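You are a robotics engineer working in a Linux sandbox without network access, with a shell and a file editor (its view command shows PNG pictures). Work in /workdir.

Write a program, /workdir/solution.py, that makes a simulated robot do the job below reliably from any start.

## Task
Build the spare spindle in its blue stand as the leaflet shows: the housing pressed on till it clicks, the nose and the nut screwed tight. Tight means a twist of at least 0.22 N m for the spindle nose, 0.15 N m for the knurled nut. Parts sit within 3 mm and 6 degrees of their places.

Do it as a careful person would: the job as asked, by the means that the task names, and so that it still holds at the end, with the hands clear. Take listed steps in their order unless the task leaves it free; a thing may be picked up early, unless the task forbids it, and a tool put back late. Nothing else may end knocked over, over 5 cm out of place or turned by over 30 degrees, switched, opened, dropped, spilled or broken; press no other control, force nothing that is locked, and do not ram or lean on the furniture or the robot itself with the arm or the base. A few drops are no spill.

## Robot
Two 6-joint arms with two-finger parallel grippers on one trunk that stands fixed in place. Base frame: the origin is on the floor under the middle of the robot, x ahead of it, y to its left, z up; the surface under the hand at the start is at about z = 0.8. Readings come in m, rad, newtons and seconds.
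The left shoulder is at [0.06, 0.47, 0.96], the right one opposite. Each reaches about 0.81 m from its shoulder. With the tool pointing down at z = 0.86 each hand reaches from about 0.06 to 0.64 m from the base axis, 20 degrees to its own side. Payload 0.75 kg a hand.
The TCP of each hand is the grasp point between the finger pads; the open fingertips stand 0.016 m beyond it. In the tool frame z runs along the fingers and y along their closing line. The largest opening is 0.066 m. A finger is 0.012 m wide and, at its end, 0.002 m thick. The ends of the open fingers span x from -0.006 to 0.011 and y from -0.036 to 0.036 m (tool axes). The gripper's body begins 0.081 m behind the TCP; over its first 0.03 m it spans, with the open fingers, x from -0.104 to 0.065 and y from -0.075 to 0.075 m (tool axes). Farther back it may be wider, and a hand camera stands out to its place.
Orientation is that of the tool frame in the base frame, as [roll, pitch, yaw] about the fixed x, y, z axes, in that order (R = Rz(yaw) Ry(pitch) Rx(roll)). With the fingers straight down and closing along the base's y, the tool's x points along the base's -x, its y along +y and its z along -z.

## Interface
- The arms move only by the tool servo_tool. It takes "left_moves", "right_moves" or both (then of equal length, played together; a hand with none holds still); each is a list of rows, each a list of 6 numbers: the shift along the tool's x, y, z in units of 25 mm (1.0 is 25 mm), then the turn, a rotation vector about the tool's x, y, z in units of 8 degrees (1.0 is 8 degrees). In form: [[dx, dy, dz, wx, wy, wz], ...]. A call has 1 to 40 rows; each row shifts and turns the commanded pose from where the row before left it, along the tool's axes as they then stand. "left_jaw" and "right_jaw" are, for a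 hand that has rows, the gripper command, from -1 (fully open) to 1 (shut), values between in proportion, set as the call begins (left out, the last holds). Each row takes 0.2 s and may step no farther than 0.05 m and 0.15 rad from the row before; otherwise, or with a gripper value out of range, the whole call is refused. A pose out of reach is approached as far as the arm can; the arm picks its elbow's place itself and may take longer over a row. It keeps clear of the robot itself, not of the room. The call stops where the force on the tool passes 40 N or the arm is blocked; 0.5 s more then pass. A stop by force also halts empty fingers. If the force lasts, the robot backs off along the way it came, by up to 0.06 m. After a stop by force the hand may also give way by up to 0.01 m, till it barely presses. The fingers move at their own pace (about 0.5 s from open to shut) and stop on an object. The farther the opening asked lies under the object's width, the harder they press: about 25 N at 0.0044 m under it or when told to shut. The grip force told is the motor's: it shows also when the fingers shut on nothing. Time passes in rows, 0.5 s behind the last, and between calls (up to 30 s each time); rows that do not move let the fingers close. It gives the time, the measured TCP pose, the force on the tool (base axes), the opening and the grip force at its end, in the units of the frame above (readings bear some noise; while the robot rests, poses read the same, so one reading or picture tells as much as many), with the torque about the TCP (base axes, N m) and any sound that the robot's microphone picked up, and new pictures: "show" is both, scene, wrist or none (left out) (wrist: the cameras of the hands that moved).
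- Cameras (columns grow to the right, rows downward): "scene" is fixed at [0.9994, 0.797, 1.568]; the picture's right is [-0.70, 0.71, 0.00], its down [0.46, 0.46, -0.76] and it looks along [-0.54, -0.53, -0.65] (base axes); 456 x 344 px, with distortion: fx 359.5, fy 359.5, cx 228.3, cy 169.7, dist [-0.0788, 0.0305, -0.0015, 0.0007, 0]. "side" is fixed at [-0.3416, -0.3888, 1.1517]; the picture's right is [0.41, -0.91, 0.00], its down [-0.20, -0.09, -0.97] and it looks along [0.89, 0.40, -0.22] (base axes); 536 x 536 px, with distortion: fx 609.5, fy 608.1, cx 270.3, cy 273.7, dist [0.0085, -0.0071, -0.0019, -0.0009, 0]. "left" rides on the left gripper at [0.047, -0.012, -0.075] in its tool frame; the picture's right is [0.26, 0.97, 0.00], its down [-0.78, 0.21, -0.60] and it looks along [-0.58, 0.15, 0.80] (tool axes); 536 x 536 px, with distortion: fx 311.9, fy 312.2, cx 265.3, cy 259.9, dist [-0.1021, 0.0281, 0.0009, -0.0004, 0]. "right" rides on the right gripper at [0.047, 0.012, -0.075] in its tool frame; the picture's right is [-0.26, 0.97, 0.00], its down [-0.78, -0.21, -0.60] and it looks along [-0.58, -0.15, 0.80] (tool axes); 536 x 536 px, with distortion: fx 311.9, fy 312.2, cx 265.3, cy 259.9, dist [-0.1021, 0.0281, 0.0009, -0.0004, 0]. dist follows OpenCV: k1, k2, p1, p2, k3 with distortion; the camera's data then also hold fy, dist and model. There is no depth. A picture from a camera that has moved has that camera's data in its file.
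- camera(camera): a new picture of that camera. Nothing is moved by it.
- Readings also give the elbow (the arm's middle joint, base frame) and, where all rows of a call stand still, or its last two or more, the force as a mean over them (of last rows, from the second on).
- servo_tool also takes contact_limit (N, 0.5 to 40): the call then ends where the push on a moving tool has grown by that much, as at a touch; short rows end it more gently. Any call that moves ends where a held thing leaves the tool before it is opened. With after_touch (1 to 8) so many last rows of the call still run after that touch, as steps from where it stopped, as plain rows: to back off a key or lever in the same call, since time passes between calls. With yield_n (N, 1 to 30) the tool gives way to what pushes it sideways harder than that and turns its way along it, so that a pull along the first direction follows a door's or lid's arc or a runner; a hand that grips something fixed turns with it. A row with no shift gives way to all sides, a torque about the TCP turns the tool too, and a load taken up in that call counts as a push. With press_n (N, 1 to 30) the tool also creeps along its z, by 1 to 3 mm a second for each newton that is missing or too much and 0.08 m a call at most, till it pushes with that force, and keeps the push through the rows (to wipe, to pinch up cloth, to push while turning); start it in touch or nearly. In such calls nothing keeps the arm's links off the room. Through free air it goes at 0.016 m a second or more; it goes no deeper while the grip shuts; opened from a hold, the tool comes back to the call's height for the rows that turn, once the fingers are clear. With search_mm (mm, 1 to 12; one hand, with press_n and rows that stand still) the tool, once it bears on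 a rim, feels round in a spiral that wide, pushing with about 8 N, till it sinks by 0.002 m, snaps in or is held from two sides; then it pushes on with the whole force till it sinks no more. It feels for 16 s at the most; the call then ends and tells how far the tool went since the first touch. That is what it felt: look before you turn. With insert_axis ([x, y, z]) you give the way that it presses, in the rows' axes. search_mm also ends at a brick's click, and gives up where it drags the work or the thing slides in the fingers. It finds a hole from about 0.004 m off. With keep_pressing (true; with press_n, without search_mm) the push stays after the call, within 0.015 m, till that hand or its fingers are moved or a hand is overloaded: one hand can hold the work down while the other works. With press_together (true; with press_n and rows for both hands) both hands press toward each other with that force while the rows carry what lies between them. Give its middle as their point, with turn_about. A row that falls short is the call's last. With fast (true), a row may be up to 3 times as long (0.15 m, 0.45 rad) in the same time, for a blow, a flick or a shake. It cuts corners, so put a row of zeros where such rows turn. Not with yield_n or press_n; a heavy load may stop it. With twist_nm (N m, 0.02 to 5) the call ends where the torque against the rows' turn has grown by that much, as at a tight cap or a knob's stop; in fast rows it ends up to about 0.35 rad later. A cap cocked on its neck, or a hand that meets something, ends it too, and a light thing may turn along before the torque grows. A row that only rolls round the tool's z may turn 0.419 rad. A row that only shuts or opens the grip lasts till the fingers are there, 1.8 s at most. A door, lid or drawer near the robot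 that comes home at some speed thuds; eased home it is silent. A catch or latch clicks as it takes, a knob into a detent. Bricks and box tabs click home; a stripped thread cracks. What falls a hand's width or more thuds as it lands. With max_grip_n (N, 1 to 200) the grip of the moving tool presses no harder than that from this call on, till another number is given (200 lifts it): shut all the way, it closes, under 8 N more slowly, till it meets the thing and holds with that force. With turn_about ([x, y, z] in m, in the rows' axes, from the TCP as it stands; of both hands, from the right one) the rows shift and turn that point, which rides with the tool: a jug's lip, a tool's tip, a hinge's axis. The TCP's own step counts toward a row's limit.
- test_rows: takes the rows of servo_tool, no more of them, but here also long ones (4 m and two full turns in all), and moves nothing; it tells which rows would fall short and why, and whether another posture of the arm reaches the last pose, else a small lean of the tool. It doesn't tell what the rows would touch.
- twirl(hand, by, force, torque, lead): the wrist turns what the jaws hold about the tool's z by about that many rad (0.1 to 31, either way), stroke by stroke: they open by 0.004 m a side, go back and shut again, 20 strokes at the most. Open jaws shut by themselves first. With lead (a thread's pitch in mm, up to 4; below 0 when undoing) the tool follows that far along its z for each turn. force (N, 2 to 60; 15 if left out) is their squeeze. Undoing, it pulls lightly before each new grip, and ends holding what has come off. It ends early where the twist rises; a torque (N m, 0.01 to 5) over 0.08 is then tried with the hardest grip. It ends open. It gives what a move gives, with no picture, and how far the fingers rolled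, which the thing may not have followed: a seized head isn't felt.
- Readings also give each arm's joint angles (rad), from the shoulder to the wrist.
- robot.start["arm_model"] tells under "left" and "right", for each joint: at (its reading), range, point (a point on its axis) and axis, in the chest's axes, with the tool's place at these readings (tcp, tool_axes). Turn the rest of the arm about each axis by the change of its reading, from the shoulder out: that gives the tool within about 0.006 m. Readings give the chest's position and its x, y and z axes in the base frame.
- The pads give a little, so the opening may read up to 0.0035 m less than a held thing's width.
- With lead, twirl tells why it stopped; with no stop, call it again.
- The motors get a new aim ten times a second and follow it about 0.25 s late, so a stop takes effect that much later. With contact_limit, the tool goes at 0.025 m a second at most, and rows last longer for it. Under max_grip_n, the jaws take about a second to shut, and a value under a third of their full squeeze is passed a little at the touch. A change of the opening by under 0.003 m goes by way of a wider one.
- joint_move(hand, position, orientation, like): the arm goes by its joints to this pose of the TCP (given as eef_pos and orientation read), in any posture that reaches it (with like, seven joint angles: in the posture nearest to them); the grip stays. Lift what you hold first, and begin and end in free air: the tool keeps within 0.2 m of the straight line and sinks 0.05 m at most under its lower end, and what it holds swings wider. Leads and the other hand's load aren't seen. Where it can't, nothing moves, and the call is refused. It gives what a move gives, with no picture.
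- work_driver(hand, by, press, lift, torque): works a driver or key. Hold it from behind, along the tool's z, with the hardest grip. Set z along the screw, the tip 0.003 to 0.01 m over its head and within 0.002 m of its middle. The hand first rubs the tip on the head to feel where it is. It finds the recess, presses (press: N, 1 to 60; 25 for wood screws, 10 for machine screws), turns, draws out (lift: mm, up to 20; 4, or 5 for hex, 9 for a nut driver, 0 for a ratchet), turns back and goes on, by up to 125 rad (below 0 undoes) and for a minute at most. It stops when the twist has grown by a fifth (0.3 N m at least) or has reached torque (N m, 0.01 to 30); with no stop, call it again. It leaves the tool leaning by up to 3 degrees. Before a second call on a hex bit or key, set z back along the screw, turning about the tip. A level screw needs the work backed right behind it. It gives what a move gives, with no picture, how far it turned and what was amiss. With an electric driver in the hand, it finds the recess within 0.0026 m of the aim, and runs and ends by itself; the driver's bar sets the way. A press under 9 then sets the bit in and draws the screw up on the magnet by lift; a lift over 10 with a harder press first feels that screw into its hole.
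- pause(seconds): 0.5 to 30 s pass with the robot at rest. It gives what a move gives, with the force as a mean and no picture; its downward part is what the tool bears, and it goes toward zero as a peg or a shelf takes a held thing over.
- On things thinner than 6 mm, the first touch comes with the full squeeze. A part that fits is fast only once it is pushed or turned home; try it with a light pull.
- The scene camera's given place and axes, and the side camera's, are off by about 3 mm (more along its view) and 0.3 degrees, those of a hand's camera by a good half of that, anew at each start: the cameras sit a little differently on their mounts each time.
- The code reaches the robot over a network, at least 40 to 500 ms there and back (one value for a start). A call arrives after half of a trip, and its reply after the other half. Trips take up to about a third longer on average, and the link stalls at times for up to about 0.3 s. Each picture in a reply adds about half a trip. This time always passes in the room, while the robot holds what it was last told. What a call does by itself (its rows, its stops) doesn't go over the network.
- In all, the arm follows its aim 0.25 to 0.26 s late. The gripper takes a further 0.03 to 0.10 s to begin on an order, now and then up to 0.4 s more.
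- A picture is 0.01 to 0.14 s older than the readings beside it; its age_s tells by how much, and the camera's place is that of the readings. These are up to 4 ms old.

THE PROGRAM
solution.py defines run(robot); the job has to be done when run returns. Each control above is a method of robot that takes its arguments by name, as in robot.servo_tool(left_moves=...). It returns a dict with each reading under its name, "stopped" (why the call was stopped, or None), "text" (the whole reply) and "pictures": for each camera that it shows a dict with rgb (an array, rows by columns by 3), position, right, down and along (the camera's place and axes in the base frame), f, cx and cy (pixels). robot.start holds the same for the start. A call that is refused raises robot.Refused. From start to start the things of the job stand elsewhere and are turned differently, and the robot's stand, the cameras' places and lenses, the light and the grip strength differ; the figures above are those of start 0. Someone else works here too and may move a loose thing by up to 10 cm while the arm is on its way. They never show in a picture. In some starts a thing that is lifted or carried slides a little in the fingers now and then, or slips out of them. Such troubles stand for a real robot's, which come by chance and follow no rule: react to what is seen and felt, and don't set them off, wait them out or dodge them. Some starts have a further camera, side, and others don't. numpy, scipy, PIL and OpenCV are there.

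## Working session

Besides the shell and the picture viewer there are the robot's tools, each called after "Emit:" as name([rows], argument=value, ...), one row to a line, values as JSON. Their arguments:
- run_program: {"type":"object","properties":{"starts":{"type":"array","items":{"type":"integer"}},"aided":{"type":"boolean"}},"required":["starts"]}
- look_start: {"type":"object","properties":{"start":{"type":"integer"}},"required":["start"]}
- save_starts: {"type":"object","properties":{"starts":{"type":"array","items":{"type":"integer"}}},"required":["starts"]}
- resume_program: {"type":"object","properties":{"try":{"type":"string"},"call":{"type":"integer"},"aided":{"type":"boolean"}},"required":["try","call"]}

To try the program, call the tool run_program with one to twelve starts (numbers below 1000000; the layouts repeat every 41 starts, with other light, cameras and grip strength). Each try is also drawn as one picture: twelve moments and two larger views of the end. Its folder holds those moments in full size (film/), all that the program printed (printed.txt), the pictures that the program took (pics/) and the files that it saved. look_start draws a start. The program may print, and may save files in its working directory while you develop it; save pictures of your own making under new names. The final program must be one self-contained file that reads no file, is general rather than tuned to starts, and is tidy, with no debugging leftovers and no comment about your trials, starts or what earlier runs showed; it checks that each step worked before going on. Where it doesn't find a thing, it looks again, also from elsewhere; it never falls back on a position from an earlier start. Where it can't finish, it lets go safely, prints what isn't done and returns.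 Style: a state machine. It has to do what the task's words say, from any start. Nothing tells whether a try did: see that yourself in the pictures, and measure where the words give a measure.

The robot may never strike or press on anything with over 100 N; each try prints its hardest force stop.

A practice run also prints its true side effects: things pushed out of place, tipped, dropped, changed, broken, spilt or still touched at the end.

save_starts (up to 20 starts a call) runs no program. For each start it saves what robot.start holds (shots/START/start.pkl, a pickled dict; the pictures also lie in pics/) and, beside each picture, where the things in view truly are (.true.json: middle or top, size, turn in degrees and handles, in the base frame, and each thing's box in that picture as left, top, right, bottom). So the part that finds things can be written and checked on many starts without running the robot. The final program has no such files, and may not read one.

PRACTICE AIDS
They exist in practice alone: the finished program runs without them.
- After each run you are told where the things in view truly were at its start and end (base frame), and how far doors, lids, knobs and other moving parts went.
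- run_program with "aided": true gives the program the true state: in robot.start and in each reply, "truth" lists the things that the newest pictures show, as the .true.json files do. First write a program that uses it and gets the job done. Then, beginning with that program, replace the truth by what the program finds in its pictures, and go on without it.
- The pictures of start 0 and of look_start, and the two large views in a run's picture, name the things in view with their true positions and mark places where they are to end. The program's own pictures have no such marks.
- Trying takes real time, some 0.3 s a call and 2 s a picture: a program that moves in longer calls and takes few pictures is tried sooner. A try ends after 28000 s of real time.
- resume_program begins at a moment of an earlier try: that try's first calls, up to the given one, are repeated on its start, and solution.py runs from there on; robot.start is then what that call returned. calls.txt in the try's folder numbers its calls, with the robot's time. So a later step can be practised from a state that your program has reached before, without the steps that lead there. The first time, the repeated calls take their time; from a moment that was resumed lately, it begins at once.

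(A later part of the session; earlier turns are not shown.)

Emit:
run_program(starts=[213,217,219,220,221,224,228,231])

```text
start 213: the program ran to its end; ended at 1208 s after 593 calls; force stops 0; side effects: none; picture: runs/058_start213/film.png
truly, at the start (base frame, m): rear cover middle [0.363, -0.22, 0.823], turned -9.0 degrees; small bearing middle [0.308, 0.231, 0.816], turned 165.0 degrees; rotor middle [0.475, 0.215, 0.89], turned -90.0 degrees; cooling fan middle [0.285, -0.089, 0.815], turned -159.0 degrees; large bearing middle [0.283, -0.165, 0.816], turned 94.0 degrees; dust ring middle [0.315, -0.296, 0.811], turned -111.0 degrees; brass collet middle [0.284, 0.036, 0.819], turned 176.0 degrees; long trimming burr middle [0.485, -0.23, 0.835], turned -90.0 degrees; motor housing middle [0.368, -0.14, 0.847], turned 178.0 degrees; spindle nose middle [0.468, -0.288, 0.828], turned -55.0 degrees; knurled nut middle [0.3, -0.227, 0.821], turned 149.0 degrees; spindle build stand middle [0.395, -0.01, 0.826], turned -90.0 degrees; spindle kit board middle [0.4, -0.01, 0.82], turned -90.0 degrees; toggle clamp lever middle [0.629, -0.097, 0.917], turned to -0.0 degrees (shut 0.0, open 62.0)
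truly, at the end (base frame, m): rear cover middle [0.395, -0.01, 0.848], turned -1.0 degrees; rotor middle [0.395, -0.01, 0.917], turned 171.0 degrees; cooling fan middle [0.395, -0.01, 0.932], turned -163.0 degrees; large bearing middle [0.395, -0.01, 0.943], turned 100.0 degrees; dust ring middle [0.395, -0.01, 0.96], turned 36.0 degrees; brass collet middle [0.395, -0.011, 0.994], turned 134.0 degrees; long trimming burr middle [0.395, -0.011, 1.01], turned -67.0 degrees; motor housing middle [0.395, -0.01, 0.892], turned 155.0 degrees; spindle nose middle [0.395, -0.01, 0.937], turned 87.0 degrees; knurled nut middle [0.395, -0.01, 0.995], turned -122.0 degrees; spindle leaflet middle [0.39, 0.535, 0.933], turned -84.0 degrees; spindle build stand middle [0.395, -0.01, 0.826], turned -90.0 degrees; spindle kit board middle [0.4, -0.01, 0.82], turned -90.0 degrees
truly, parts that move: toggle clamp lever turns from 0 (shut) to 62 (open) degrees: -0 at the start, -0 to -0 on the way, -0 at the end; toggle clamp arm turns from -1 (shut) to 100 (open) degrees: 0 at the start, 0 to 0 on the way, 0 at the end
The rear cover is in place.
GRIP: the small bearing is not where it was
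The small bearing is in place.
The rotor is in place.
The motor housing is in place.
The cooling fan is in place.
The large bearing is in place.
The spindle nose took a twist of 0.29 N m.
The spindle nose is in place.
The dust ring is in place.
The brass collet is in place.
The long trimming burr is in place.
The knurled nut took a twist of 0.24 N m.
The knurled nut is in place.
The spindle is built.

start 217: the program ran to its end; ended at 1228 s after 605 calls; force stops 0; side effects: none; picture: runs/058_start217/film.png
truly, at the start (base frame, m): rear cover middle [0.283, 0.098, 0.823], turned 38.0 degrees; small bearing middle [0.37, 0.177, 0.816], turned -113.0 degrees; rotor middle [0.475, 0.215, 0.89], turned -90.0 degrees; cooling fan middle [0.452, 0.137, 0.815], turned -25.0 degrees; large bearing middle [0.261, 0.021, 0.813], turned -128.0 degrees; dust ring middle [0.305, -0.162, 0.814], turned 93.0 degrees; brass collet middle [0.333, -0.303, 0.809], turned -55.0 degrees; long trimming burr middle [0.485, -0.23, 0.835], turned -90.0 degrees; motor housing middle [0.476, -0.14, 0.847], turned 65.0 degrees; spindle nose middle [0.386, -0.155, 0.828], turned -127.0 degrees; knurled nut middle [0.248, -0.221, 0.811], turned 150.0 degrees; spindle build stand middle [0.395, -0.01, 0.826], turned -90.0 degrees; spindle kit board middle [0.4, -0.01, 0.82], turned -90.0 degrees; toggle clamp lever middle [0.629, -0.097, 0.917], turned to -0.0 degrees (shut 0.0, open 62.0); black router burr middle [0.69, 0.181, 0.85], turned 0.0 degrees; collet nut middle [0.69, 0.208, 0.85], turned 0.0 degrees
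truly, at the end (base frame, m): rear cover middle [0.394, -0.009, 0.848], turned 19.0 degrees; small bearing middle [0.394, -0.009, 0.861], turned -147.0 degrees; rotor middle [0.394, -0.009, 0.917], turned 116.0 degrees; cooling fan middle [0.394, -0.009, 0.932], turned -117.0 degrees; large bearing middle [0.394, -0.009, 0.943], turned -73.0 degrees; dust ring middle [0.394, -0.009, 0.96], turned 96.0 degrees; brass collet middle [0.394, -0.009, 0.994], turned -4.0 degrees; long trimming burr middle [0.394, -0.009, 1.01], turned -116.0 degrees; motor housing middle [0.394, -0.009, 0.892], turned 70.0 degrees; spindle nose middle [0.394, -0.009, 0.937], turned -93.0 degrees; knurled nut middle [0.394, -0.009, 0.995], turned -80.0 degrees; spindle leaflet middle [0.359, 0.514, 0.933], turned -89.0 degrees; spindle build stand middle [0.395, -0.01, 0.826], turned -90.0 degrees
truly, parts that move: toggle clamp lever turns from 0 (shut) to 62 (open) degrees: -0 at the start, -0 to -0 on the way, -0 at the end; toggle clamp arm turns from -1 (shut) to 100 (open) degrees: 0 at the start, 0 to 0 on the way, 0 at the end
The rear cover is in place.
The small bearing is in place.
The rotor is in place.
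The motor housing is in place.
The cooling fan is in place.
The large bearing is in place.
The spindle nose took a twist of 0.29 N m.
The spindle nose is in place.
The dust ring is in place.
The brass collet is in place.
The long trimming burr is in place.
The knurled nut took a twist of 0.19 N m.
The knurled nut is in place.
The spindle is built.

start 219: the program ran to its end; ended at 1276 s after 569 calls; force stops 0; side effects: none; picture: runs/058_start219/film.png
truly, at the start (base frame, m): rear cover middle [0.259, 0.275, 0.82], turned -88.0 degrees; small bearing middle [0.323, 0.23, 0.816], turned 92.0 degrees; rotor middle [0.475, 0.215, 0.89], turned -90.0 degrees; cooling fan middle [0.39, 0.203, 0.815], turned -178.0 degrees; large bearing middle [0.341, 0.105, 0.816], turned 166.0 degrees; dust ring middle [0.277, -0.127, 0.814], turned -32.0 degrees; brass collet middle [0.302, -0.222, 0.819], turned -125.0 degrees; long trimming burr middle [0.485, -0.23, 0.835], turned -90.0 degrees; motor housing middle [0.452, -0.143, 0.847], turned -24.0 degrees; spindle nose middle [0.313, -0.282, 0.828], turned 14.0 degrees; knurled nut middle [0.36, -0.215, 0.821], turned 38.0 degrees; spindle build stand middle [0.395, -0.01, 0.826], turned -90.0 degrees; spindle kit board middle [0.4, -0.01, 0.82], turned -90.0 degrees; toggle clamp lever middle [0.629, -0.097, 0.917], turned to -0.0 degrees (shut 0.0, open 62.0); black router burr middle [0.69, 0.181, 0.85], turned 0.0 degrees; collet nut middle [0.69, 0.208, 0.85], turned 0.0 degrees
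truly, at the end (base frame, m): rear cover middle [0.395, -0.011, 0.848], turned -143.0 degrees; small bearing middle [0.394, -0.01, 0.861], turned -59.0 degrees; rotor middle [0.394, -0.01, 0.917], turned -137.0 degrees; cooling fan middle [0.394, -0.01, 0.932], turned 76.0 degrees; large bearing middle [0.394, -0.01, 0.943], turned 45.0 degrees; dust ring middle [0.395, -0.01, 0.96], turned -40.0 degrees; brass collet middle [0.395, -0.01, 0.994], turned 42.0 degrees; long trimming burr middle [0.395, -0.01, 1.01], turned 2.0 degrees; motor housing middle [0.395, -0.011, 0.892], turned -14.0 degrees; spindle nose middle [0.395, -0.011, 0.937], turned 156.0 degrees; knurled nut middle [0.394, -0.01, 0.995], turned 170.0 degrees; spindle leaflet middle [0.348, 0.548, 0.933], turned -89.0 degrees; spindle build stand middle [0.395, -0.01, 0.826], turned -90.0 degrees; spindle kit board middle [0.4, -0.01, 0.82], turned -90.0 degrees
truly, parts that move: toggle clamp lever turns from 0 (shut) to 62 (open) degrees: -0 at the start, -0 to -0 on the way, -0 at the end; toggle clamp arm turns from -1 (shut) to 100 (open) degrees: 0 at the start, 0 to 0 on the way, 0 at the end
The rear cover is in place.
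The small bearing is in place.
The rotor is in place.
The motor housing is in place.
The cooling fan is in place.
The large bearing is in place.
The spindle nose took a twist of 0.29 N m.
The spindle nose is in place.
The dust ring is in place.
The brass collet is in place.
The long trimming burr is in place.
The knurled nut took a twist of 0.20 N m.
The knurled nut is in place.
The spindle is built.

start 220: the program ran to its end; ended at 1195 s after 591 calls; force stops 0; side effects: none; picture: runs/058_start220/film.png
truly, at the start (base frame, m): rear cover middle [0.325, 0.218, 0.823], turned 55.0 degrees; small bearing middle [0.303, -0.059, 0.816], turned 143.0 degrees; rotor middle [0.475, 0.215, 0.89], turned -90.0 degrees; cooling fan middle [0.419, 0.239, 0.815], turned -76.0 degrees; large bearing middle [0.298, -0.191, 0.816], turned -56.0 degrees; dust ring middle [0.391, -0.119, 0.814], turned 27.0 degrees; brass collet middle [0.459, -0.174, 0.819], turned 149.0 degrees; long trimming burr middle [0.485, -0.23, 0.835], turned -90.0 degrees; motor housing middle [0.422, 0.119, 0.847], turned 171.0 degrees; spindle nose middle [0.455, -0.116, 0.828], turned 81.0 degrees; knurled nut middle [0.363, -0.311, 0.812], turned 9.0 degrees; spindle build stand middle [0.395, -0.01, 0.826], turned -90.0 degrees; spindle kit board middle [0.4, -0.01, 0.82], turned -90.0 degrees; toggle clamp lever middle [0.629, -0.097, 0.917], turned to -0.0 degrees (shut 0.0, open 62.0); carbon offcut middle [0.715, -0.279, 0.911], turned -90.0 degrees; toggle clamp arm middle [0.768, -0.097, 0.916], turned to 0.0 degrees (shut -1.0, open 100.0)
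truly, at the end (base frame, m): rear cover middle [0.395, -0.01, 0.848], turned -81.0 degrees; small bearing middle [0.395, -0.01, 0.861], turned 136.0 degrees; rotor middle [0.395, -0.01, 0.917], turned 152.0 degrees; cooling fan middle [0.395, -0.01, 0.932], turned 136.0 degrees; large bearing middle [0.395, -0.01, 0.943], turned -100.0 degrees; dust ring middle [0.395, -0.01, 0.96], turned 15.0 degrees; brass collet middle [0.395, -0.01, 0.994], turned 115.0 degrees; long trimming burr middle [0.395, -0.011, 1.01], turned -83.0 degrees; motor housing middle [0.395, -0.01, 0.892], turned 168.0 degrees; spindle nose middle [0.395, -0.01, 0.937], turned 85.0 degrees; knurled nut middle [0.395, -0.01, 0.995], turned 163.0 degrees; spindle leaflet middle [0.4, 0.5, 0.933], turned -90.0 degrees; spindle build stand middle [0.395, -0.01, 0.826], turned -90.0 degrees; spindle kit board middle [0.4, -0.01, 0.82], turned -90.0 degrees
truly, parts that move: toggle clamp lever turns from 0 (shut) to 62 (open) degrees: -0 at the start, -0 to -0 on the way, -0 at the end; toggle clamp arm turns from -1 (shut) to 100 (open) degrees: 0 at the start, 0 to 0 on the way, 0 at the end
The rear cover is in place.
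The small bearing is in place.
The rotor is in place.
The motor housing is in place.
The cooling fan is in place.
The large bearing is in place.
The spindle nose took a twist of 0.29 N m.
The spindle nose is in place.
The dust ring is in place.
The brass collet is in place.
The long trimming burr is in place.
The knurled nut took a twist of 0.24 N m.
The knurled nut is in place.
The spindle is built.

start 221: the program ran to its end; ended at 1500 s after 628 calls; force stops 0; side effects: sp collet on the floor; picture: runs/058_start221/film.png
truly, at the start (base frame, m): rear cover middle [0.257, 0.113, 0.82], turned -79.0 degrees; small bearing middle [0.401, 0.084, 0.816], turned -67.0 degrees; rotor middle [0.475, 0.215, 0.89], turned -90.0 degrees; cooling fan middle [0.287, 0.235, 0.815], turned 70.0 degrees; large bearing middle [0.283, -0.163, 0.816], turned -101.0 degrees; dust ring middle [0.436, -0.278, 0.814], turned 63.0 degrees; brass collet middle [0.26, -0.211, 0.809], turned -34.0 degrees; long trimming burr middle [0.485, -0.23, 0.835], turned -90.0 degrees; motor housing middle [0.478, 0.143, 0.847], turned -80.0 degrees; spindle nose middle [0.345, -0.201, 0.828], turned -177.0 degrees; knurled nut middle [0.255, -0.078, 0.811], turned 2.0 degrees; spindle build stand middle [0.395, -0.01, 0.826], turned -90.0 degrees; spindle kit board middle [0.4, -0.01, 0.82], turned -90.0 degrees; toggle clamp lever middle [0.629, -0.097, 0.917], turned to -0.0 degrees (shut 0.0, open 62.0); black router burr middle [0.69, 0.181, 0.85], turned 0.0 degrees; collet nut middle [0.69, 0.208, 0.85], turned 0.0 degrees
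truly, at the end (base frame, m): rear cover middle [0.395, -0.01, 0.848], turned 37.0 degrees; rotor middle [0.395, -0.01, 0.917], turned -158.0 degrees; large bearing middle [0.395, -0.009, 0.943], turned -80.0 degrees; dust ring middle [0.395, -0.01, 0.961], turned 174.0 degrees; brass collet middle [0.076, -0.495, 0.006], turned 95.0 degrees; long trimming burr middle [0.485, -0.23, 0.835], turned -90.0 degrees; motor housing middle [0.395, -0.01, 0.893], turned -108.0 degrees; spindle nose middle [0.395, -0.01, 0.938], turned 166.0 degrees; knurled nut middle [0.255, -0.078, 0.811], turned 2.0 degrees; spindle leaflet middle [0.404, 0.51, 0.933], turned -85.0 degrees; spindle build stand middle [0.395, -0.01, 0.826], turned -90.0 degrees; spindle kit board middle [0.4, -0.01, 0.82], turned -90.0 degrees
truly, parts that move: toggle clamp lever turns from 0 (shut) to 62 (open) degrees: -0 at the start, -0 to -0 on the way, -0 at the end; toggle clamp arm turns from -1 (shut) to 100 (open) degrees: 0 at the start, 0 to 0 on the way, 0 at the end
The rear cover is in place.
The small bearing is in place.
The rotor is in place.
The motor housing is in place.
The cooling fan is in place.
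The large bearing is in place.
The spindle nose took a twist of 0.29 N m.
The spindle nose is in place.
The dust ring is in place.
Not done: the brass collet is not finished; the long trimming burr is not finished; the knurled nut is not finished.

start 224: the program ran to its end; ended at 1422 s after 659 calls; force stops 0; side effects: none; picture: runs/058_start224/film.png
truly, at the start (base frame, m): rear cover middle [0.263, 0.238, 0.821], turned 133.0 degrees; small bearing middle [0.472, 0.14, 0.816], turned -129.0 degrees; rotor middle [0.475, 0.215, 0.89], turned -90.0 degrees; cooling fan middle [0.263, 0.009, 0.812], turned 77.0 degrees; large bearing middle [0.359, -0.141, 0.816], turned -14.0 degrees; dust ring middle [0.469, -0.193, 0.814], turned -95.0 degrees; brass collet middle [0.44, -0.104, 0.819], turned 32.0 degrees; long trimming burr middle [0.485, -0.23, 0.835], turned -90.0 degrees; motor housing middle [0.285, -0.077, 0.847], turned -158.0 degrees; spindle nose middle [0.448, -0.279, 0.828], turned -97.0 degrees; knurled nut middle [0.273, -0.168, 0.821], turned 135.0 degrees; spindle build stand middle [0.395, -0.01, 0.826], turned -90.0 degrees; spindle kit board middle [0.4, -0.01, 0.82], turned -90.0 degrees; toggle clamp lever middle [0.629, -0.097, 0.917], turned to -0.0 degrees (shut 0.0, open 62.0); spindle leaflet middle [0.383, 0.513, 0.933], turned -97.0 degrees; black router burr middle [0.69, 0.181, 0.85], turned 0.0 degrees
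truly, at the end (base frame, m): rear cover middle [0.395, -0.009, 0.848], turned -100.0 degrees; small bearing middle [0.395, -0.009, 0.861], turned 165.0 degrees; rotor middle [0.395, -0.009, 0.917], turned 95.0 degrees; cooling fan middle [0.395, -0.009, 0.932], turned 107.0 degrees; large bearing middle [0.395, -0.009, 0.943], turned -125.0 degrees; dust ring middle [0.395, -0.009, 0.96], turned 15.0 degrees; brass collet middle [0.394, -0.01, 0.994], turned -50.0 degrees; long trimming burr middle [0.394, -0.01, 1.01], turned -136.0 degrees; motor housing middle [0.395, -0.009, 0.892], turned -144.0 degrees; spindle nose middle [0.395, -0.009, 0.937], turned 42.0 degrees; knurled nut middle [0.395, -0.009, 0.995], turned 42.0 degrees; spindle leaflet middle [0.383, 0.513, 0.933], turned -97.0 degrees; spindle build stand middle [0.395, -0.01, 0.826], turned -90.0 degrees
truly, parts that move: toggle clamp lever turns from 0 (shut) to 62 (open) degrees: -0 at the start, -0 to -0 on the way, -0 at the end; toggle clamp arm turns from -1 (shut) to 100 (open) degrees: 0 at the start, 0 to 0 on the way, 0 at the end
The rear cover is in place.
The small bearing is in place.
The rotor is in place.
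ALIGN: the motor housing slipped out of the left hand
The motor housing is in place.
The cooling fan is in place.
The large bearing is in place.
The spindle nose took a twist of 0.29 N m.
The spindle nose is in place.
The dust ring is in place.
The brass collet is in place.
The long trimming burr is in place.
The knurled nut took a twist of 0.24 N m.
The knurled nut is in place.
The spindle is built.

start 228: the program ran to its end; ended at 1342 s after 591 calls; force stops 1, the hardest at 40 N; side effects: none; picture: runs/058_start228/film.png
truly, at the start (base frame, m): rear cover middle [0.291, -0.08, 0.823], turned 14.0 degrees; small bearing middle [0.255, 0.095, 0.806], turned -147.0 degrees; rotor middle [0.475, 0.165, 0.89], turned -90.0 degrees; cooling fan middle [0.414, 0.158, 0.815], turned 71.0 degrees; large bearing middle [0.264, -0.293, 0.814], turned 63.0 degrees; dust ring middle [0.441, -0.337, 0.814], turned 33.0 degrees; brass collet middle [0.362, -0.332, 0.819], turned 93.0 degrees; long trimming burr middle [0.485, -0.28, 0.835], turned -90.0 degrees; motor housing middle [0.375, 0.091, 0.847], turned -100.0 degrees; spindle nose middle [0.421, -0.171, 0.828], turned 20.0 degrees; knurled nut middle [0.382, -0.298, 0.821], turned 94.0 degrees; spindle build stand middle [0.395, -0.06, 0.826], turned -90.0 degrees; spindle kit board middle [0.4, -0.06, 0.82], turned -90.0 degrees; toggle clamp lever middle [0.629, -0.147, 0.917], turned to -0.0 degrees (shut 0.0, open 62.0); carbon offcut middle [0.715, -0.329, 0.911], turned -90.0 degrees
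truly, at the end (base frame, m): rear cover middle [0.394, -0.06, 0.848], turned 23.0 degrees; small bearing middle [0.394, -0.06, 0.861], turned 133.0 degrees; rotor middle [0.394, -0.06, 0.917], turned -18.0 degrees; cooling fan middle [0.393, -0.061, 0.932], turned 105.0 degrees; large bearing middle [0.394, -0.06, 0.943], turned 93.0 degrees; dust ring middle [0.394, -0.06, 0.96], turned 81.0 degrees; brass collet middle [0.394, -0.06, 0.994], turned -102.0 degrees; long trimming burr middle [0.394, -0.06, 1.01], turned 91.0 degrees; motor housing middle [0.394, -0.06, 0.892], turned -131.0 degrees; spindle nose middle [0.394, -0.06, 0.937], turned 13.0 degrees; knurled nut middle [0.394, -0.06, 0.995], turned -104.0 degrees; spindle leaflet middle [0.383, 0.491, 0.933], turned -79.0 degrees; spindle build stand middle [0.395, -0.06, 0.826], turned -90.0 degrees; spindle kit board middle [0.4, -0.06, 0.82], turned -90.0 degrees
truly, parts that move: toggle clamp lever turns from 0 (shut) to 62 (open) degrees: -0 at the start, -0 to -0 on the way, -0 at the end; toggle clamp arm turns from -1 (shut) to 100 (open) degrees: 0 at the start, 0 to 0 on the way, 0 at the end
WAKE: the arms were stopped: stopped in row 10 (right hand): the force on the tool passed its limit at 40 N (the readings are from after the stop); the commanded pose is now the measured one
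The rear cover is in place.
The small bearing is in place.
The rotor is in place.
The motor housing is in place.
The cooling fan is in place.
The large bearing is in place.
The spindle nose took a twist of 0.29 N m.
The spindle nose is in place.
The dust ring is in place.
The brass collet is in place.
The long trimming burr is in place.
The knurled nut took a twist of 0.19 N m.
The knurled nut is in place.
The spindle is built.

start 231: the program ran to its end; ended at 1459 s after 623 calls; force stops 0; side effects: none; picture: runs/058_start231/film.png
truly, at the start (base frame, m): rear cover middle [0.401, -0.148, 0.823], turned 132.0 degrees; small bearing middle [0.29, -0.002, 0.816], turned 70.0 degrees; rotor middle [0.475, 0.215, 0.89], turned -90.0 degrees; cooling fan middle [0.307, 0.213, 0.815], turned 30.0 degrees; large bearing middle [0.41, 0.093, 0.816], turned -88.0 degrees; dust ring middle [0.262, -0.228, 0.811], turned 163.0 degrees; brass collet middle [0.38, -0.223, 0.819], turned -63.0 degrees; long trimming burr middle [0.485, -0.23, 0.835], turned -90.0 degrees; motor housing middle [0.417, 0.166, 0.847], turned 13.0 degrees; spindle nose middle [0.42, -0.303, 0.825], turned -135.0 degrees; knurled nut middle [0.245, 0.007, 0.811], turned 99.0 degrees; spindle build stand middle [0.395, -0.01, 0.826], turned -90.0 degrees; spindle kit board middle [0.4, -0.01, 0.82], turned -90.0 degrees; toggle clamp lever middle [0.629, -0.097, 0.917], turned to -0.0 degrees (shut 0.0, open 62.0); black router burr middle [0.69, 0.181, 0.85], turned 0.0 degrees; collet nut middle [0.69, 0.208, 0.85], turned 0.0 degrees
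truly, at the end (base frame, m): rear cover middle [0.395, -0.01, 0.848], turned 125.0 degrees; small bearing middle [0.395, -0.01, 0.861], turned 70.0 degrees; rotor middle [0.394, -0.01, 0.917], turned -30.0 degrees; cooling fan middle [0.394, -0.01, 0.932], turned 22.0 degrees; large bearing middle [0.394, -0.01, 0.943], turned 56.0 degrees; dust ring middle [0.395, -0.01, 0.96], turned 1.0 degrees; brass collet middle [0.394, -0.009, 0.994], turned -142.0 degrees; long trimming burr middle [0.394, -0.009, 1.01], turned 106.0 degrees; motor housing middle [0.395, -0.01, 0.892], turned -19.0 degrees; spindle nose middle [0.395, -0.01, 0.937], turned 9.0 degrees; knurled nut middle [0.394, -0.01, 0.995], turned 134.0 degrees; spindle leaflet middle [0.378, 0.544, 0.933], turned -95.0 degrees; spindle build stand middle [0.395, -0.01, 0.826], turned -90.0 degrees; spindle kit board middle [0.4, -0.01, 0.82], turned -90.0 degrees
truly, parts that move: toggle clamp lever turns from 0 (shut) to 62 (open) degrees: -0 at the start, -0 to -0 on the way, -0 at the end; toggle clamp arm turns from -1 (shut) to 100 (open) degrees: 0 at the start, 0 to 0 on the way, 0 at the end
The rear cover is in place.
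GRIP: the small bearing is not where it was
The small bearing is in place.
The rotor is in place.
The motor housing is in place.
The cooling fan is in place.
The large bearing is in place.
The spindle nose took a twist of 0.29 N m.
The spindle nose is in place.
The dust ring is in place.
The brass collet is in place.
The long trimming burr is in place.
The knurled nut took a twist of 0.17 N m.
The knurled nut is in place.
The spindle is built.
```

```bash
cd /workdir; ls runs/058_start221 runs/058_start221/film; ls runs/058_start221/pics | wc -l; cat runs/058_start221/printed.txt; head -30 runs/058_start221/calls.txt | cut -c1-250; echo; head -12 runs/058_start228/calls.txt | cut -c1-400; cat src/90_job.py
```

```text
runs/058_start221:
calls.txt
film
film.png
pics
printed.txt
solution.py

runs/058_start221/film:
00_0s.png
01_45s.png
02_116s.png
03_164s.png
04_236s.png
05_366s.png
06_509s.png
07_783s.png
08_927s.png
09_1089s.png
10_1351s.png
11_1500s.png
454
The rear cover is in place.
The small bearing is in place.
The rotor is in place.
The motor housing is in place.
The cooling fan is in place.
The large bearing is in place.
The spindle nose took a twist of 0.29 N m.
The spindle nose is in place.
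The dust ring is in place.
Not done: the brass collet is not finished; the long trimming burr is not finished; the knurled nut is not finished.
1 8.7 s servo_tool
2 13.3 s servo_tool
3 14.2 s servo_tool
4 17.6 s servo_tool
5 18.5 s servo_tool
6 21.9 s servo_tool
7 22.7 s servo_tool
8 25.9 s servo_tool
9 26.7 s servo_tool
10 28.8 s servo_tool
11 29.7 s servo_tool
12 36.2 s servo_tool
13 37.1 s servo_tool
14 45.1 s servo_tool
15 49.5 s servo_tool
16 50.4 s servo_tool
17 54.5 s servo_tool
18 55.4 s servo_tool
19 59.3 s servo_tool
20 60.2 s servo_tool
21 63.2 s servo_tool
22 64.2 s servo_tool
23 68.9 s servo_tool
24 69.8 s servo_tool
25 73.7 s servo_tool
26 74.6 s servo_tool
27 95.7 s servo_tool
28 98.7 s servo_tool
29 99.6 s servo_tool
30 104.7 s servo_tool

1 2.9 s servo_tool
2 6.7 s servo_tool
3 10.0 s servo_tool
4 10.9 s servo_tool
5 13.9 s servo_tool
6 14.9 s servo_tool
7 18.8 s servo_tool
8 19.7 s servo_tool
9 22.7 s servo_tool
10 23.7 s servo_tool
11 27.7 s servo_tool
12 28.7 s servo_tool
# ---------------------------------------------------------------- the job

State = enum.Enum("State", "WAKE LOCATE SURVEY SEARCH INSPECT PLAN GRIP LIFT ALIGN INSERT RELEASE CHECK SCREW CLICK "
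                           "SET_DOWN RECOVER FINISH GIVE_UP DONE")
# How often a state may be entered for one part.
VISITS = {state: 12 for state in State} | {State.LOCATE: 3, State.SURVEY: 6, State.SCREW: 5, State.CLICK: 4,
                                           State.SET_DOWN: 4}


class Job:
    """The state machine. Each state has a method of its name, which does the step, checks it and names the next state.

    For each part it runs PLAN, GRIP, LIFT, ALIGN, INSERT, RELEASE and CHECK; for the nose and the nut also SCREW.
    """

    def __init__(self, robot):
        self.cell = Cell(robot)
        self.to_do = list(self.cell.parts.values())
        self.visits = collections.Counter()
        self.overviews, self.views, self.eyes = [], [], []
        self.chosen = self.last_seen = None
        self.tight, self.twists = False, {}

    @property
    def part(self):
        return self.to_do[0]

    @property
    def arm(self):
        return self.chosen.arm

    @property
    def only_moving(self):
        """A part that the growing spindle would hem in is listed twice: first it is only moved to a free spot."""
        return self.part in self.to_do[1:]

    @property
    def detour(self):
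        """The cost of setting the part down to take it anew."""
        return 4 + 6 * self.visits[State.SET_DOWN]

    def step(self, state):
        """Runs one state and gives the next."""
        self.visits[state] += 1
        note("state", state.name)
        if self.visits[state] > VISITS[state]:
            return State.DONE if state is State.GIVE_UP else State.GIVE_UP
        if self.to_do and self.part.pose is not None:
            self.last_seen = self.part.middle
        try:
            return getattr(self, state.name.lower())()
        except (Trouble, self.cell.robot.Refused, np.linalg.LinAlgError) as trouble:
            print(f"{state.name}: {trouble}")
            return state if state is State.GIVE_UP else State.RECOVER

    def wake(self):
        """Finds how the cameras sit on the hands, and folds the arms out of the way."""
        start = self.cell.robot.start
        pictures = start["pictures"]
        self.overviews = [View(pictures["scene"], camera_pose(pictures["scene"]))]
        for arm in self.cell.arms:
            arm.find_mount(pictures[arm.side], start)
            self.overviews.append(arm.view(pictures[arm.side]))
        self.cell.fold()
        return State.LOCATE

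    def locate(self):
        """Finds the board roughly: with all cameras, and if that led nowhere with the fixed one or the hands' alone.

        Until the survey shows what stands in the board's blocks, the arms keep clear of what might.
        """
        origin = find_board([self.overviews, self.overviews[:1], self.overviews[1:]][self.visits[State.LOCATE] - 1])
        for arm in self.cell.arms:
            arm.base = frame(None, -origin)
            arm.forget()
        for part in self.to_do:
            part.pose = part.holders[0] if part.holders else None
        return State.SURVEY

    def survey(self):
        """Looks over the whole bench for the loose parts, and again from other places while some are missing."""
        cell, rounds = self.cell, self.visits[State.SURVEY]
        self.views += sweep(cell, stray=rounds > 1)
        if not all(arm.calibrated for arm in cell.arms):
            return State.SURVEY if self.views else State.LOCATE
        spot(cell, self.views, self.to_do)
        missing = [part for part in self.to_do if part.pose is None]
        if missing and rounds % 2:
            return State.SURVEY
        self.views, self.eyes = [], []
        if not cell.spindle() and not self.only_moving:
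            self.to_do[:0] = [part for part in self.to_do[4:] if part not in missing and hemmed_in(cell, part)]
        return State.CHECK if self.part in missing and self.chosen else State.PLAN

    def search(self):
        """Looks for a part that is not where it was."""
        spot(self.cell, look_around(self.cell, self.last_seen * (1, 1, 0), 0.27), [self.part], 1.0)
        return State.SURVEY if self.part.pose is None else State.PLAN

    def inspect(self):
        """Takes a close look at a part whose stance is not sure."""
        spot(self.cell, look_around(self.cell, self.part.middle, 0.19), [self.part], 1.0)
        self.part.sure = self.part.pose is not None
        return State.PLAN if self.part.sure else State.SEARCH

    def plan(self):
        """Chooses the arm and the grip for the next part."""
        part = self.part
        if part.pose is None:
            return State.SURVEY
        if not part.sure:
            return State.INSPECT
        self.chosen = plan_grip(self.cell, part, self.detour)
        if self.chosen is None:
            part.sure = False
            raise Trouble(f"there is no way to grip the {part.name}")
        return State.GRIP

    def grip(self):
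        """Takes the part from the bench, or from the spindle if it has stuck there."""
        cell, part = self.cell, self.part
        cell.park(cell.other(self.arm))
        self.eyes, self.tight = [self.arm], False
        if not take(cell, self.chosen):
            part.pose = None
            raise Trouble(f"the {part.name} is not where it was")
        return State.INSERT if on_spindle(part) and self.visits[State.INSERT] < 3 else State.LIFT

    def lift(self):
        """Lifts the part clear, and looks how it sits in the hand."""
        cell, part = self.cell, self.part
        if on_spindle(part):
            draw_off(cell, self.arm)
        else:
            rise(cell, self.arm, 45 * MM + 20 * MM * bool(part.holders))
        examine(cell, [self.arm], part, spread(1.5 * MM, 3 * DEG))
        return State.SET_DOWN if self.only_moving else State.ALIGN

    def align(self):
        """Brings the part over its seat, under the eye of the other hand."""
        cell, arm, part = self.cell, self.arm, self.part
        turn = onto_spindle(cell, arm, part, arm.in_hand, self.detour)[1]
        if turn is None or self.visits[State.ALIGN] % 5 == 0:
            return State.SET_DOWN
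        tool = frame(about_z(turn), centre_line(cell, part, part.entry)) @ inverse(arm.in_hand)
        way = arm.slant(arm.joints_for(tool), 0.35)
        cell.park(cell.other(arm))
        cell.come_down(arm, shifted(tool, -way * 26 * MM))
        other, path = cell.other(arm), [shifted(tool, UP * z) for z in np.linspace(0, part.landing - part.entry, 4)]
        reserved = [arm.cloud(arm.joints_for(pose, arm.q), part.width + 16 * MM) for pose in path]
        watched = go_to_vantage(cell, other, UP * (part.entry + 5 * MM), 25 * DEG, 0.18, reserved=reserved)
        self.eyes = [arm, other] if watched else [arm]
        if not examine(cell, self.eyes, part, spread(1.5 * MM, 2 * DEG), guide_of(cell, part)):
            return State.ALIGN
        if astray(cell, part, way, 8 * MM, 5 * DEG):
            return State.ALIGN
        return State.INSERT if glide_in(cell, arm, self.eyes, way) else State.LIFT

    def insert(self):
        """Lowers the part onto its seat. On the housing this is first tried lightly, as a push may free its catch."""
        cell, arm, part = self.cell, self.arm, self.part
        for press in (6, 10, 16, None):
            bears = lower(cell, arm, cell.parts["motor housing"].seated and self.visits[State.INSERT] == 1)
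            seen = examine(cell, self.eyes, part, spread(1.5 * MM, 2 * DEG))
            down = part.place[2] < part.landing + 4.5 * MM
            if down and (part.name != "motor housing" or press_till_click(cell, arm)):
                return State.RELEASE
            if press is None or part.name == "small bearing" or seen and astray(cell, part, -UP, 4 * MM, 6 * DEG):
                return State.LIFT
            if bears:
                feel_in(cell, arm, press)

    def release(self):
        """Lets go of the part on its seat."""
        let_go(self.cell, self.arm, self.part.width + 16 * MM)
        return State.CHECK

    def check(self):
        """Makes sure that the part sits where it should."""
        cell, part = self.cell, self.part
        height, afresh = part.level, not self.eyes
        if afresh:
            focus = UP * height + part.shape.middle
            self.eyes = [arm for arm in cell.arms if go_to_vantage(cell, arm, focus, 30 * DEG, 0.2)]
        part.seated, part.sure = False, find_on_spindle(cell, self.eyes, part, height)
        if not part.sure:
            self.eyes = []
            return State.SEARCH if afresh else State.CHECK
        if part.place[2] > part.landing + 2.5 * MM or astray(cell, part, -UP, 3 * MM, 5 * DEG):
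            return State.PLAN
        if part.name in THREADS:
            self.check_thread()
        part.pose, part.seated = frame(None, np.append(part.place[:2], part.level)), True
        if part.name in THREADS and not self.tight:
            return State.SCREW
        if cell.parts["motor housing"].seated and not cell.latched:
            return State.CLICK
        print(f"The {part.name} is in place.")
        return self.next_part()

    def check_thread(self):
        """Goes by the height that was seen where it belies the count of the turns. What stands high is not tight."""
        part, length = self.part, THREADS[self.part.name].length
        if abs(part.place[2] - part.level) > 3 * MM:
            part.turned = length * np.clip((part.landing - part.place[2]) / THREAD_LENGTH, 0, 1)
        self.tight &= part.turned > 0.85 * length or part.place[2] < part.seat + 1.2 * MM
        if self.tight:
            part.turned = length

    def next_part(self):
        self.to_do.pop(0)
        self.visits.clear()
        self.chosen, self.tight = None, False
        return State.PLAN if self.to_do else State.FINISH

    def screw(self):
        """Screws the part down and tightens it, while the other hand holds against it."""
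        self.cell.line_up()
        cell, screwing = self.cell, Screwing(self.cell, self.part)
        screwing.hold.take()
        screwing.reach()
        twist = self.twists[self.part.name] = screwing.turn()
        screwing.leave()
        if screwing.hold.body.name == "motor housing":
            press_till_click(cell, screwing.hold.arm)
        screwing.hold.leave()
        print(f"The {self.part.name} took a twist of {twist:.2f} N m.")
        self.tight, self.eyes = twist > 0, cell.arms
        return State.CHECK

    def click(self):
        """Presses the housing home again, after its catch was heard to let go."""
        cell = self.cell
        cell.line_up()
        holds = [hold for arm in cell.arms for hold in Hold.options(cell, arm, cell.parts["motor housing"])]
        if not holds:
            raise Trouble("the hands have no room to hold the motor housing")
        hold = sorted(holds, key=lambda hold: hold.strain)[3 * (self.visits[State.CLICK] - 1) % len(holds)]
        cell.park(hold.arm)
        hold.take()
        press_till_click(cell, hold.arm)
        hold.leave()
        self.eyes = []
        return State.CHECK

    def set_down(self):
        """Puts the part back on the bench, to take it anew."""
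        self.cell.park(self.cell.other(self.arm))
        put_down(self.cell, self.arm)
        self.part.sure = False
        return self.next_part() if self.only_moving else State.PLAN

    def recover(self):
        """Gets the hands clear after a mishap, and goes on from what is known of the part."""
        cell, self.eyes = self.cell, []
        free_hands(cell)
        if any(arm.held for arm in cell.arms):
            return State.LIFT
        if not self.to_do:
            return State.FINISH
        if not all(arm.calibrated for arm in cell.arms):
            return State.LOCATE
        if self.part.seated:
            return State.CHECK
        if self.part.pose is None and self.last_seen is not None:
            self.last_seen = cell.lost_at if cell.lost_at is not None else self.last_seen
            cell.lost_at = None
            return State.CHECK if np.hypot(*self.last_seen[:2]) < 40 * MM else State.SEARCH
        return State.PLAN

    def finish(self):
        """Takes the hands clear."""
        for arm in self.cell.arms:
            self.cell.park(arm)
        return State.DONE

    def give_up(self):
        """Lets go of the spindle, sets down what is carried, and takes the hands clear."""
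        cell = self.cell
        free_hands(cell)
        for arm in sorted(cell.arms, key=lambda arm: bool(arm.held)):
            if arm.held:
                if on_spindle(arm.held):
                    draw_off(cell, arm)
                put_down(cell, arm)
            cell.park(arm)
        return State.DONE

    def undone(self):
        """What is left of the job, in words."""
        left = [f"the {name} is not finished" for name, part in self.cell.parts.items() if part in self.to_do]
        return left + [f"the {name} may not be tight, as the fingers slipped over {twist:.2f} N m"
                       for name, twist in self.twists.items() if twist < THREADS[name].asked]


def run(robot):
    job, state = Job(robot), State.WAKE
    while state is not State.DONE:
        state = job.step(state)
    print(f"Not done: {'; '.join(job.undone())}." if job.undone() else "The spindle is built.")
```

View /workdir/runs/058_start221/film.png

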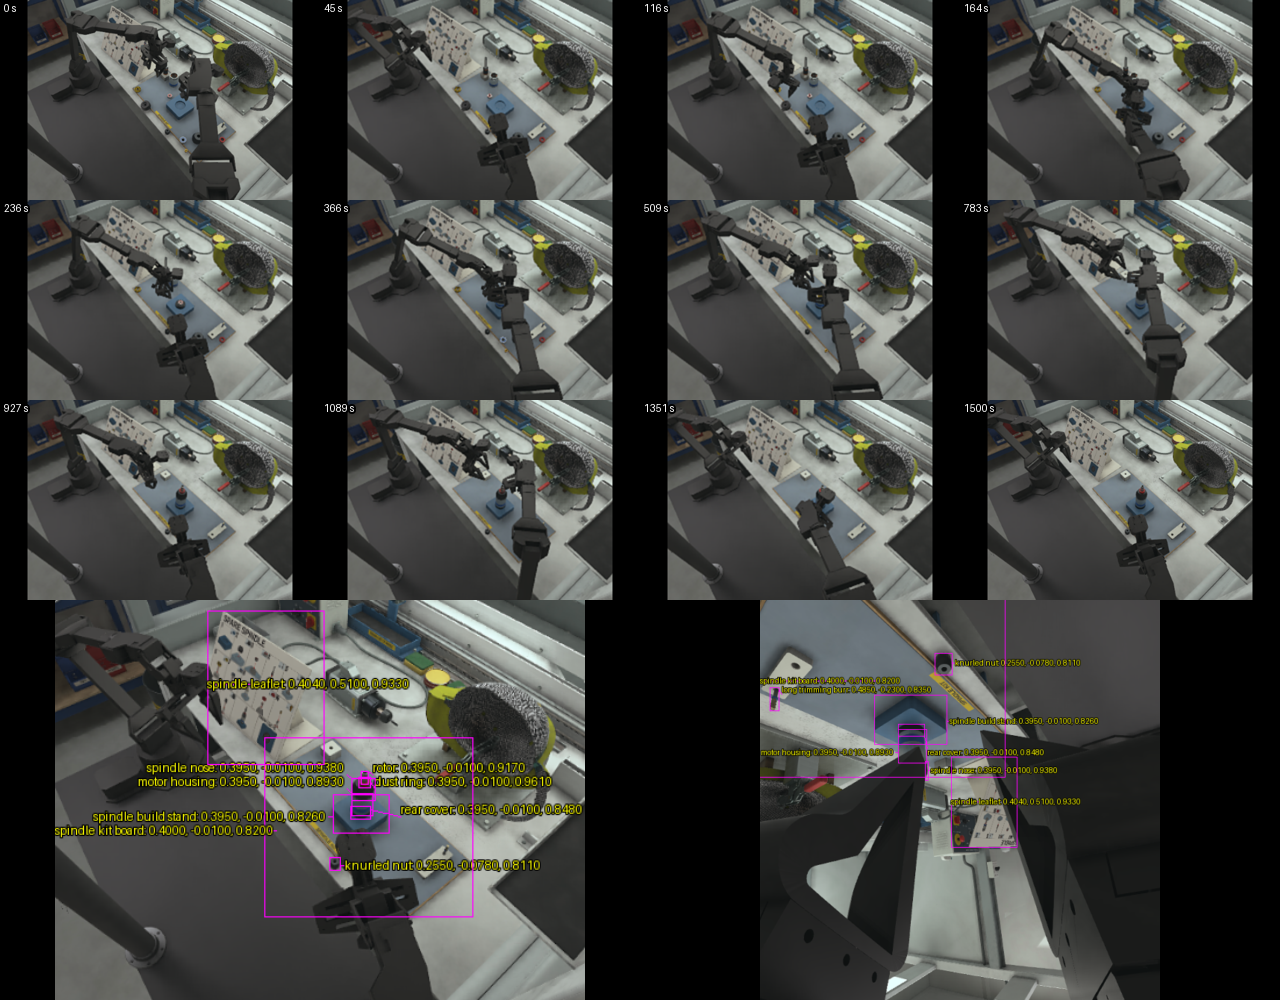

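```bash
cd /workdir; awk '$2>880 && $2<1180 {printf "%s:%s ", $1,$2}' runs/058_start221/calls.txt; echo; ls runs/058_start221/pics | grep png | tail -130 | tr '\n' ' '; cat runs/058_start221/pics/$(ls runs/058_start221/pics | grep json | tail -1) | head -c 700
```

```text
426:880.9 427:881.8 428:882.9 429:883.8 430:884.7 431:887.0 432:888.5 433:893.5 434:894.4 435:895.5 436:897.2 437:899.3 438:900.2 439:901.3 440:906.8 441:909.5 442:910.4 443:914.3 444:915.1 445:922.0 446:926.6 447:927.5 448:930.4 449:931.3 450:934.6 451:935.5 452:938.7 453:939.6 454:941.5 455:942.4 456:949.0 457:949.9 458:957.9 459:962.5 460:963.4 461:966.5 462:967.4 463:970.5 464:971.4 465:974.5 466:975.4 467:981.6 468:982.6 469:987.3 470:988.2 471:1002.4 472:1008.2 473:1009.2 474:1013.1 475:1014.0 476:1018.0 477:1018.9 478:1022.4 479:1023.3 480:1026.3 481:1027.2 482:1033.8 483:1034.7 484:1042.8 485:1047.6 486:1048.5 487:1053.3 488:1054.2 489:1057.2 490:1058.1 491:1062.2 492:1063.1 493:1066.5 494:1067.3 495:1073.4 496:1074.3 497:1089.4 498:1094.2 499:1095.1 500:1096.3 501:1101.9 502:1104.7 503:1105.6 504:1109.4 505:1110.3 506:1117.1 507:1120.3 508:1121.2 509:1125.2 510:1126.2 511:1128.5 512:1129.3 513:1132.0 514:1132.9 515:1136.5 516:1137.3 517:1144.1 518:1145.0 519:1152.8 520:1159.0 521:1159.9 522:1164.4 523:1165.3 524:1169.2 525:1170.1 526:1172.7 527:1173.5 528:1177.2 529:1178.1 
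342_left.png 344_left.png 350_right.png 352_right.png 403_left.png 403_right.png 409_right.png 412_right.png 417_right.png 421_left.png 421_right.png 424_left.png 424_right.png 437_left.png 437_right.png 441_left.png 441_right.png 444_right.png 446_right.png 451_right.png 454_right.png 459_right.png 463_left.png 463_right.png 466_left.png 466_right.png 473_left.png 473_right.png 480_left.png 480_right.png 484_left.png 484_right.png 485_left.png 485_right.png 488_left.png 488_right.png 489_left.png 489_right.png 492_right.png 494_right.png 498_left.png 500_left.png 502_left.png 504_left.png 506_left.png 508_left.png 511_right.png 513_right.png 515_right.png 517_right.png 520_right.png 522_right.png 525_left.png 527_left.png 529_left.png 531_left.png 533_left.png 536_left.png 539_right.png 541_right.png 543_right.png 545_right.png 547_right.png 549_right.png 553_left.png 553_right.png 554_left.png 554_right.png 557_right.png 559_right.png 562_left.png 564_left.png 566_left.png 568_left.png 570_left.png 572_left.png 576_right.png 578_right.png 580_right.png 582_right.png 584_right.png 586_right.png 589_left.png 591_left.png 593_left.png 596_left.png 598_left.png 600_left.png 603_right.png 605_right.png 607_right.png 609_right.png 611_right.png 613_right.png 617_left.png 617_right.png 618_left.png 618_right.png 621_right.png 623_right.png 626_left.png 628_left.png 630_left.png 632_left.png 634_left.png 636_left.png 640_right.png 642_right.png 644_right.png 646_right.png 648_right.png 650_right.png 653_left.png 655_left.png 657_left.png 659_left.png 661_left.png 663_left.png 667_right.png 669_right.png 671_right.png 673_right.png 675_right.png 677_right.png 680_left.png 680_right.png 681_left.png 681_right.png 684_right.png 686_right.png {"position": [0.234, -0.01, 1.0148], "right":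 [0.1627, 0.9825, 0.0902], "down": [0.5088, -0.162, 0.8455], "along": [0.8454, -0.0916, -0.5263], "f": 311.9, "cx": 265.3, "cy": 259.9, "fy": 312.2, "dist": [-0.1021, 0.0281, 0.0009, -0.0004, 0], "model": "radial", "age_s": 0.031}
```

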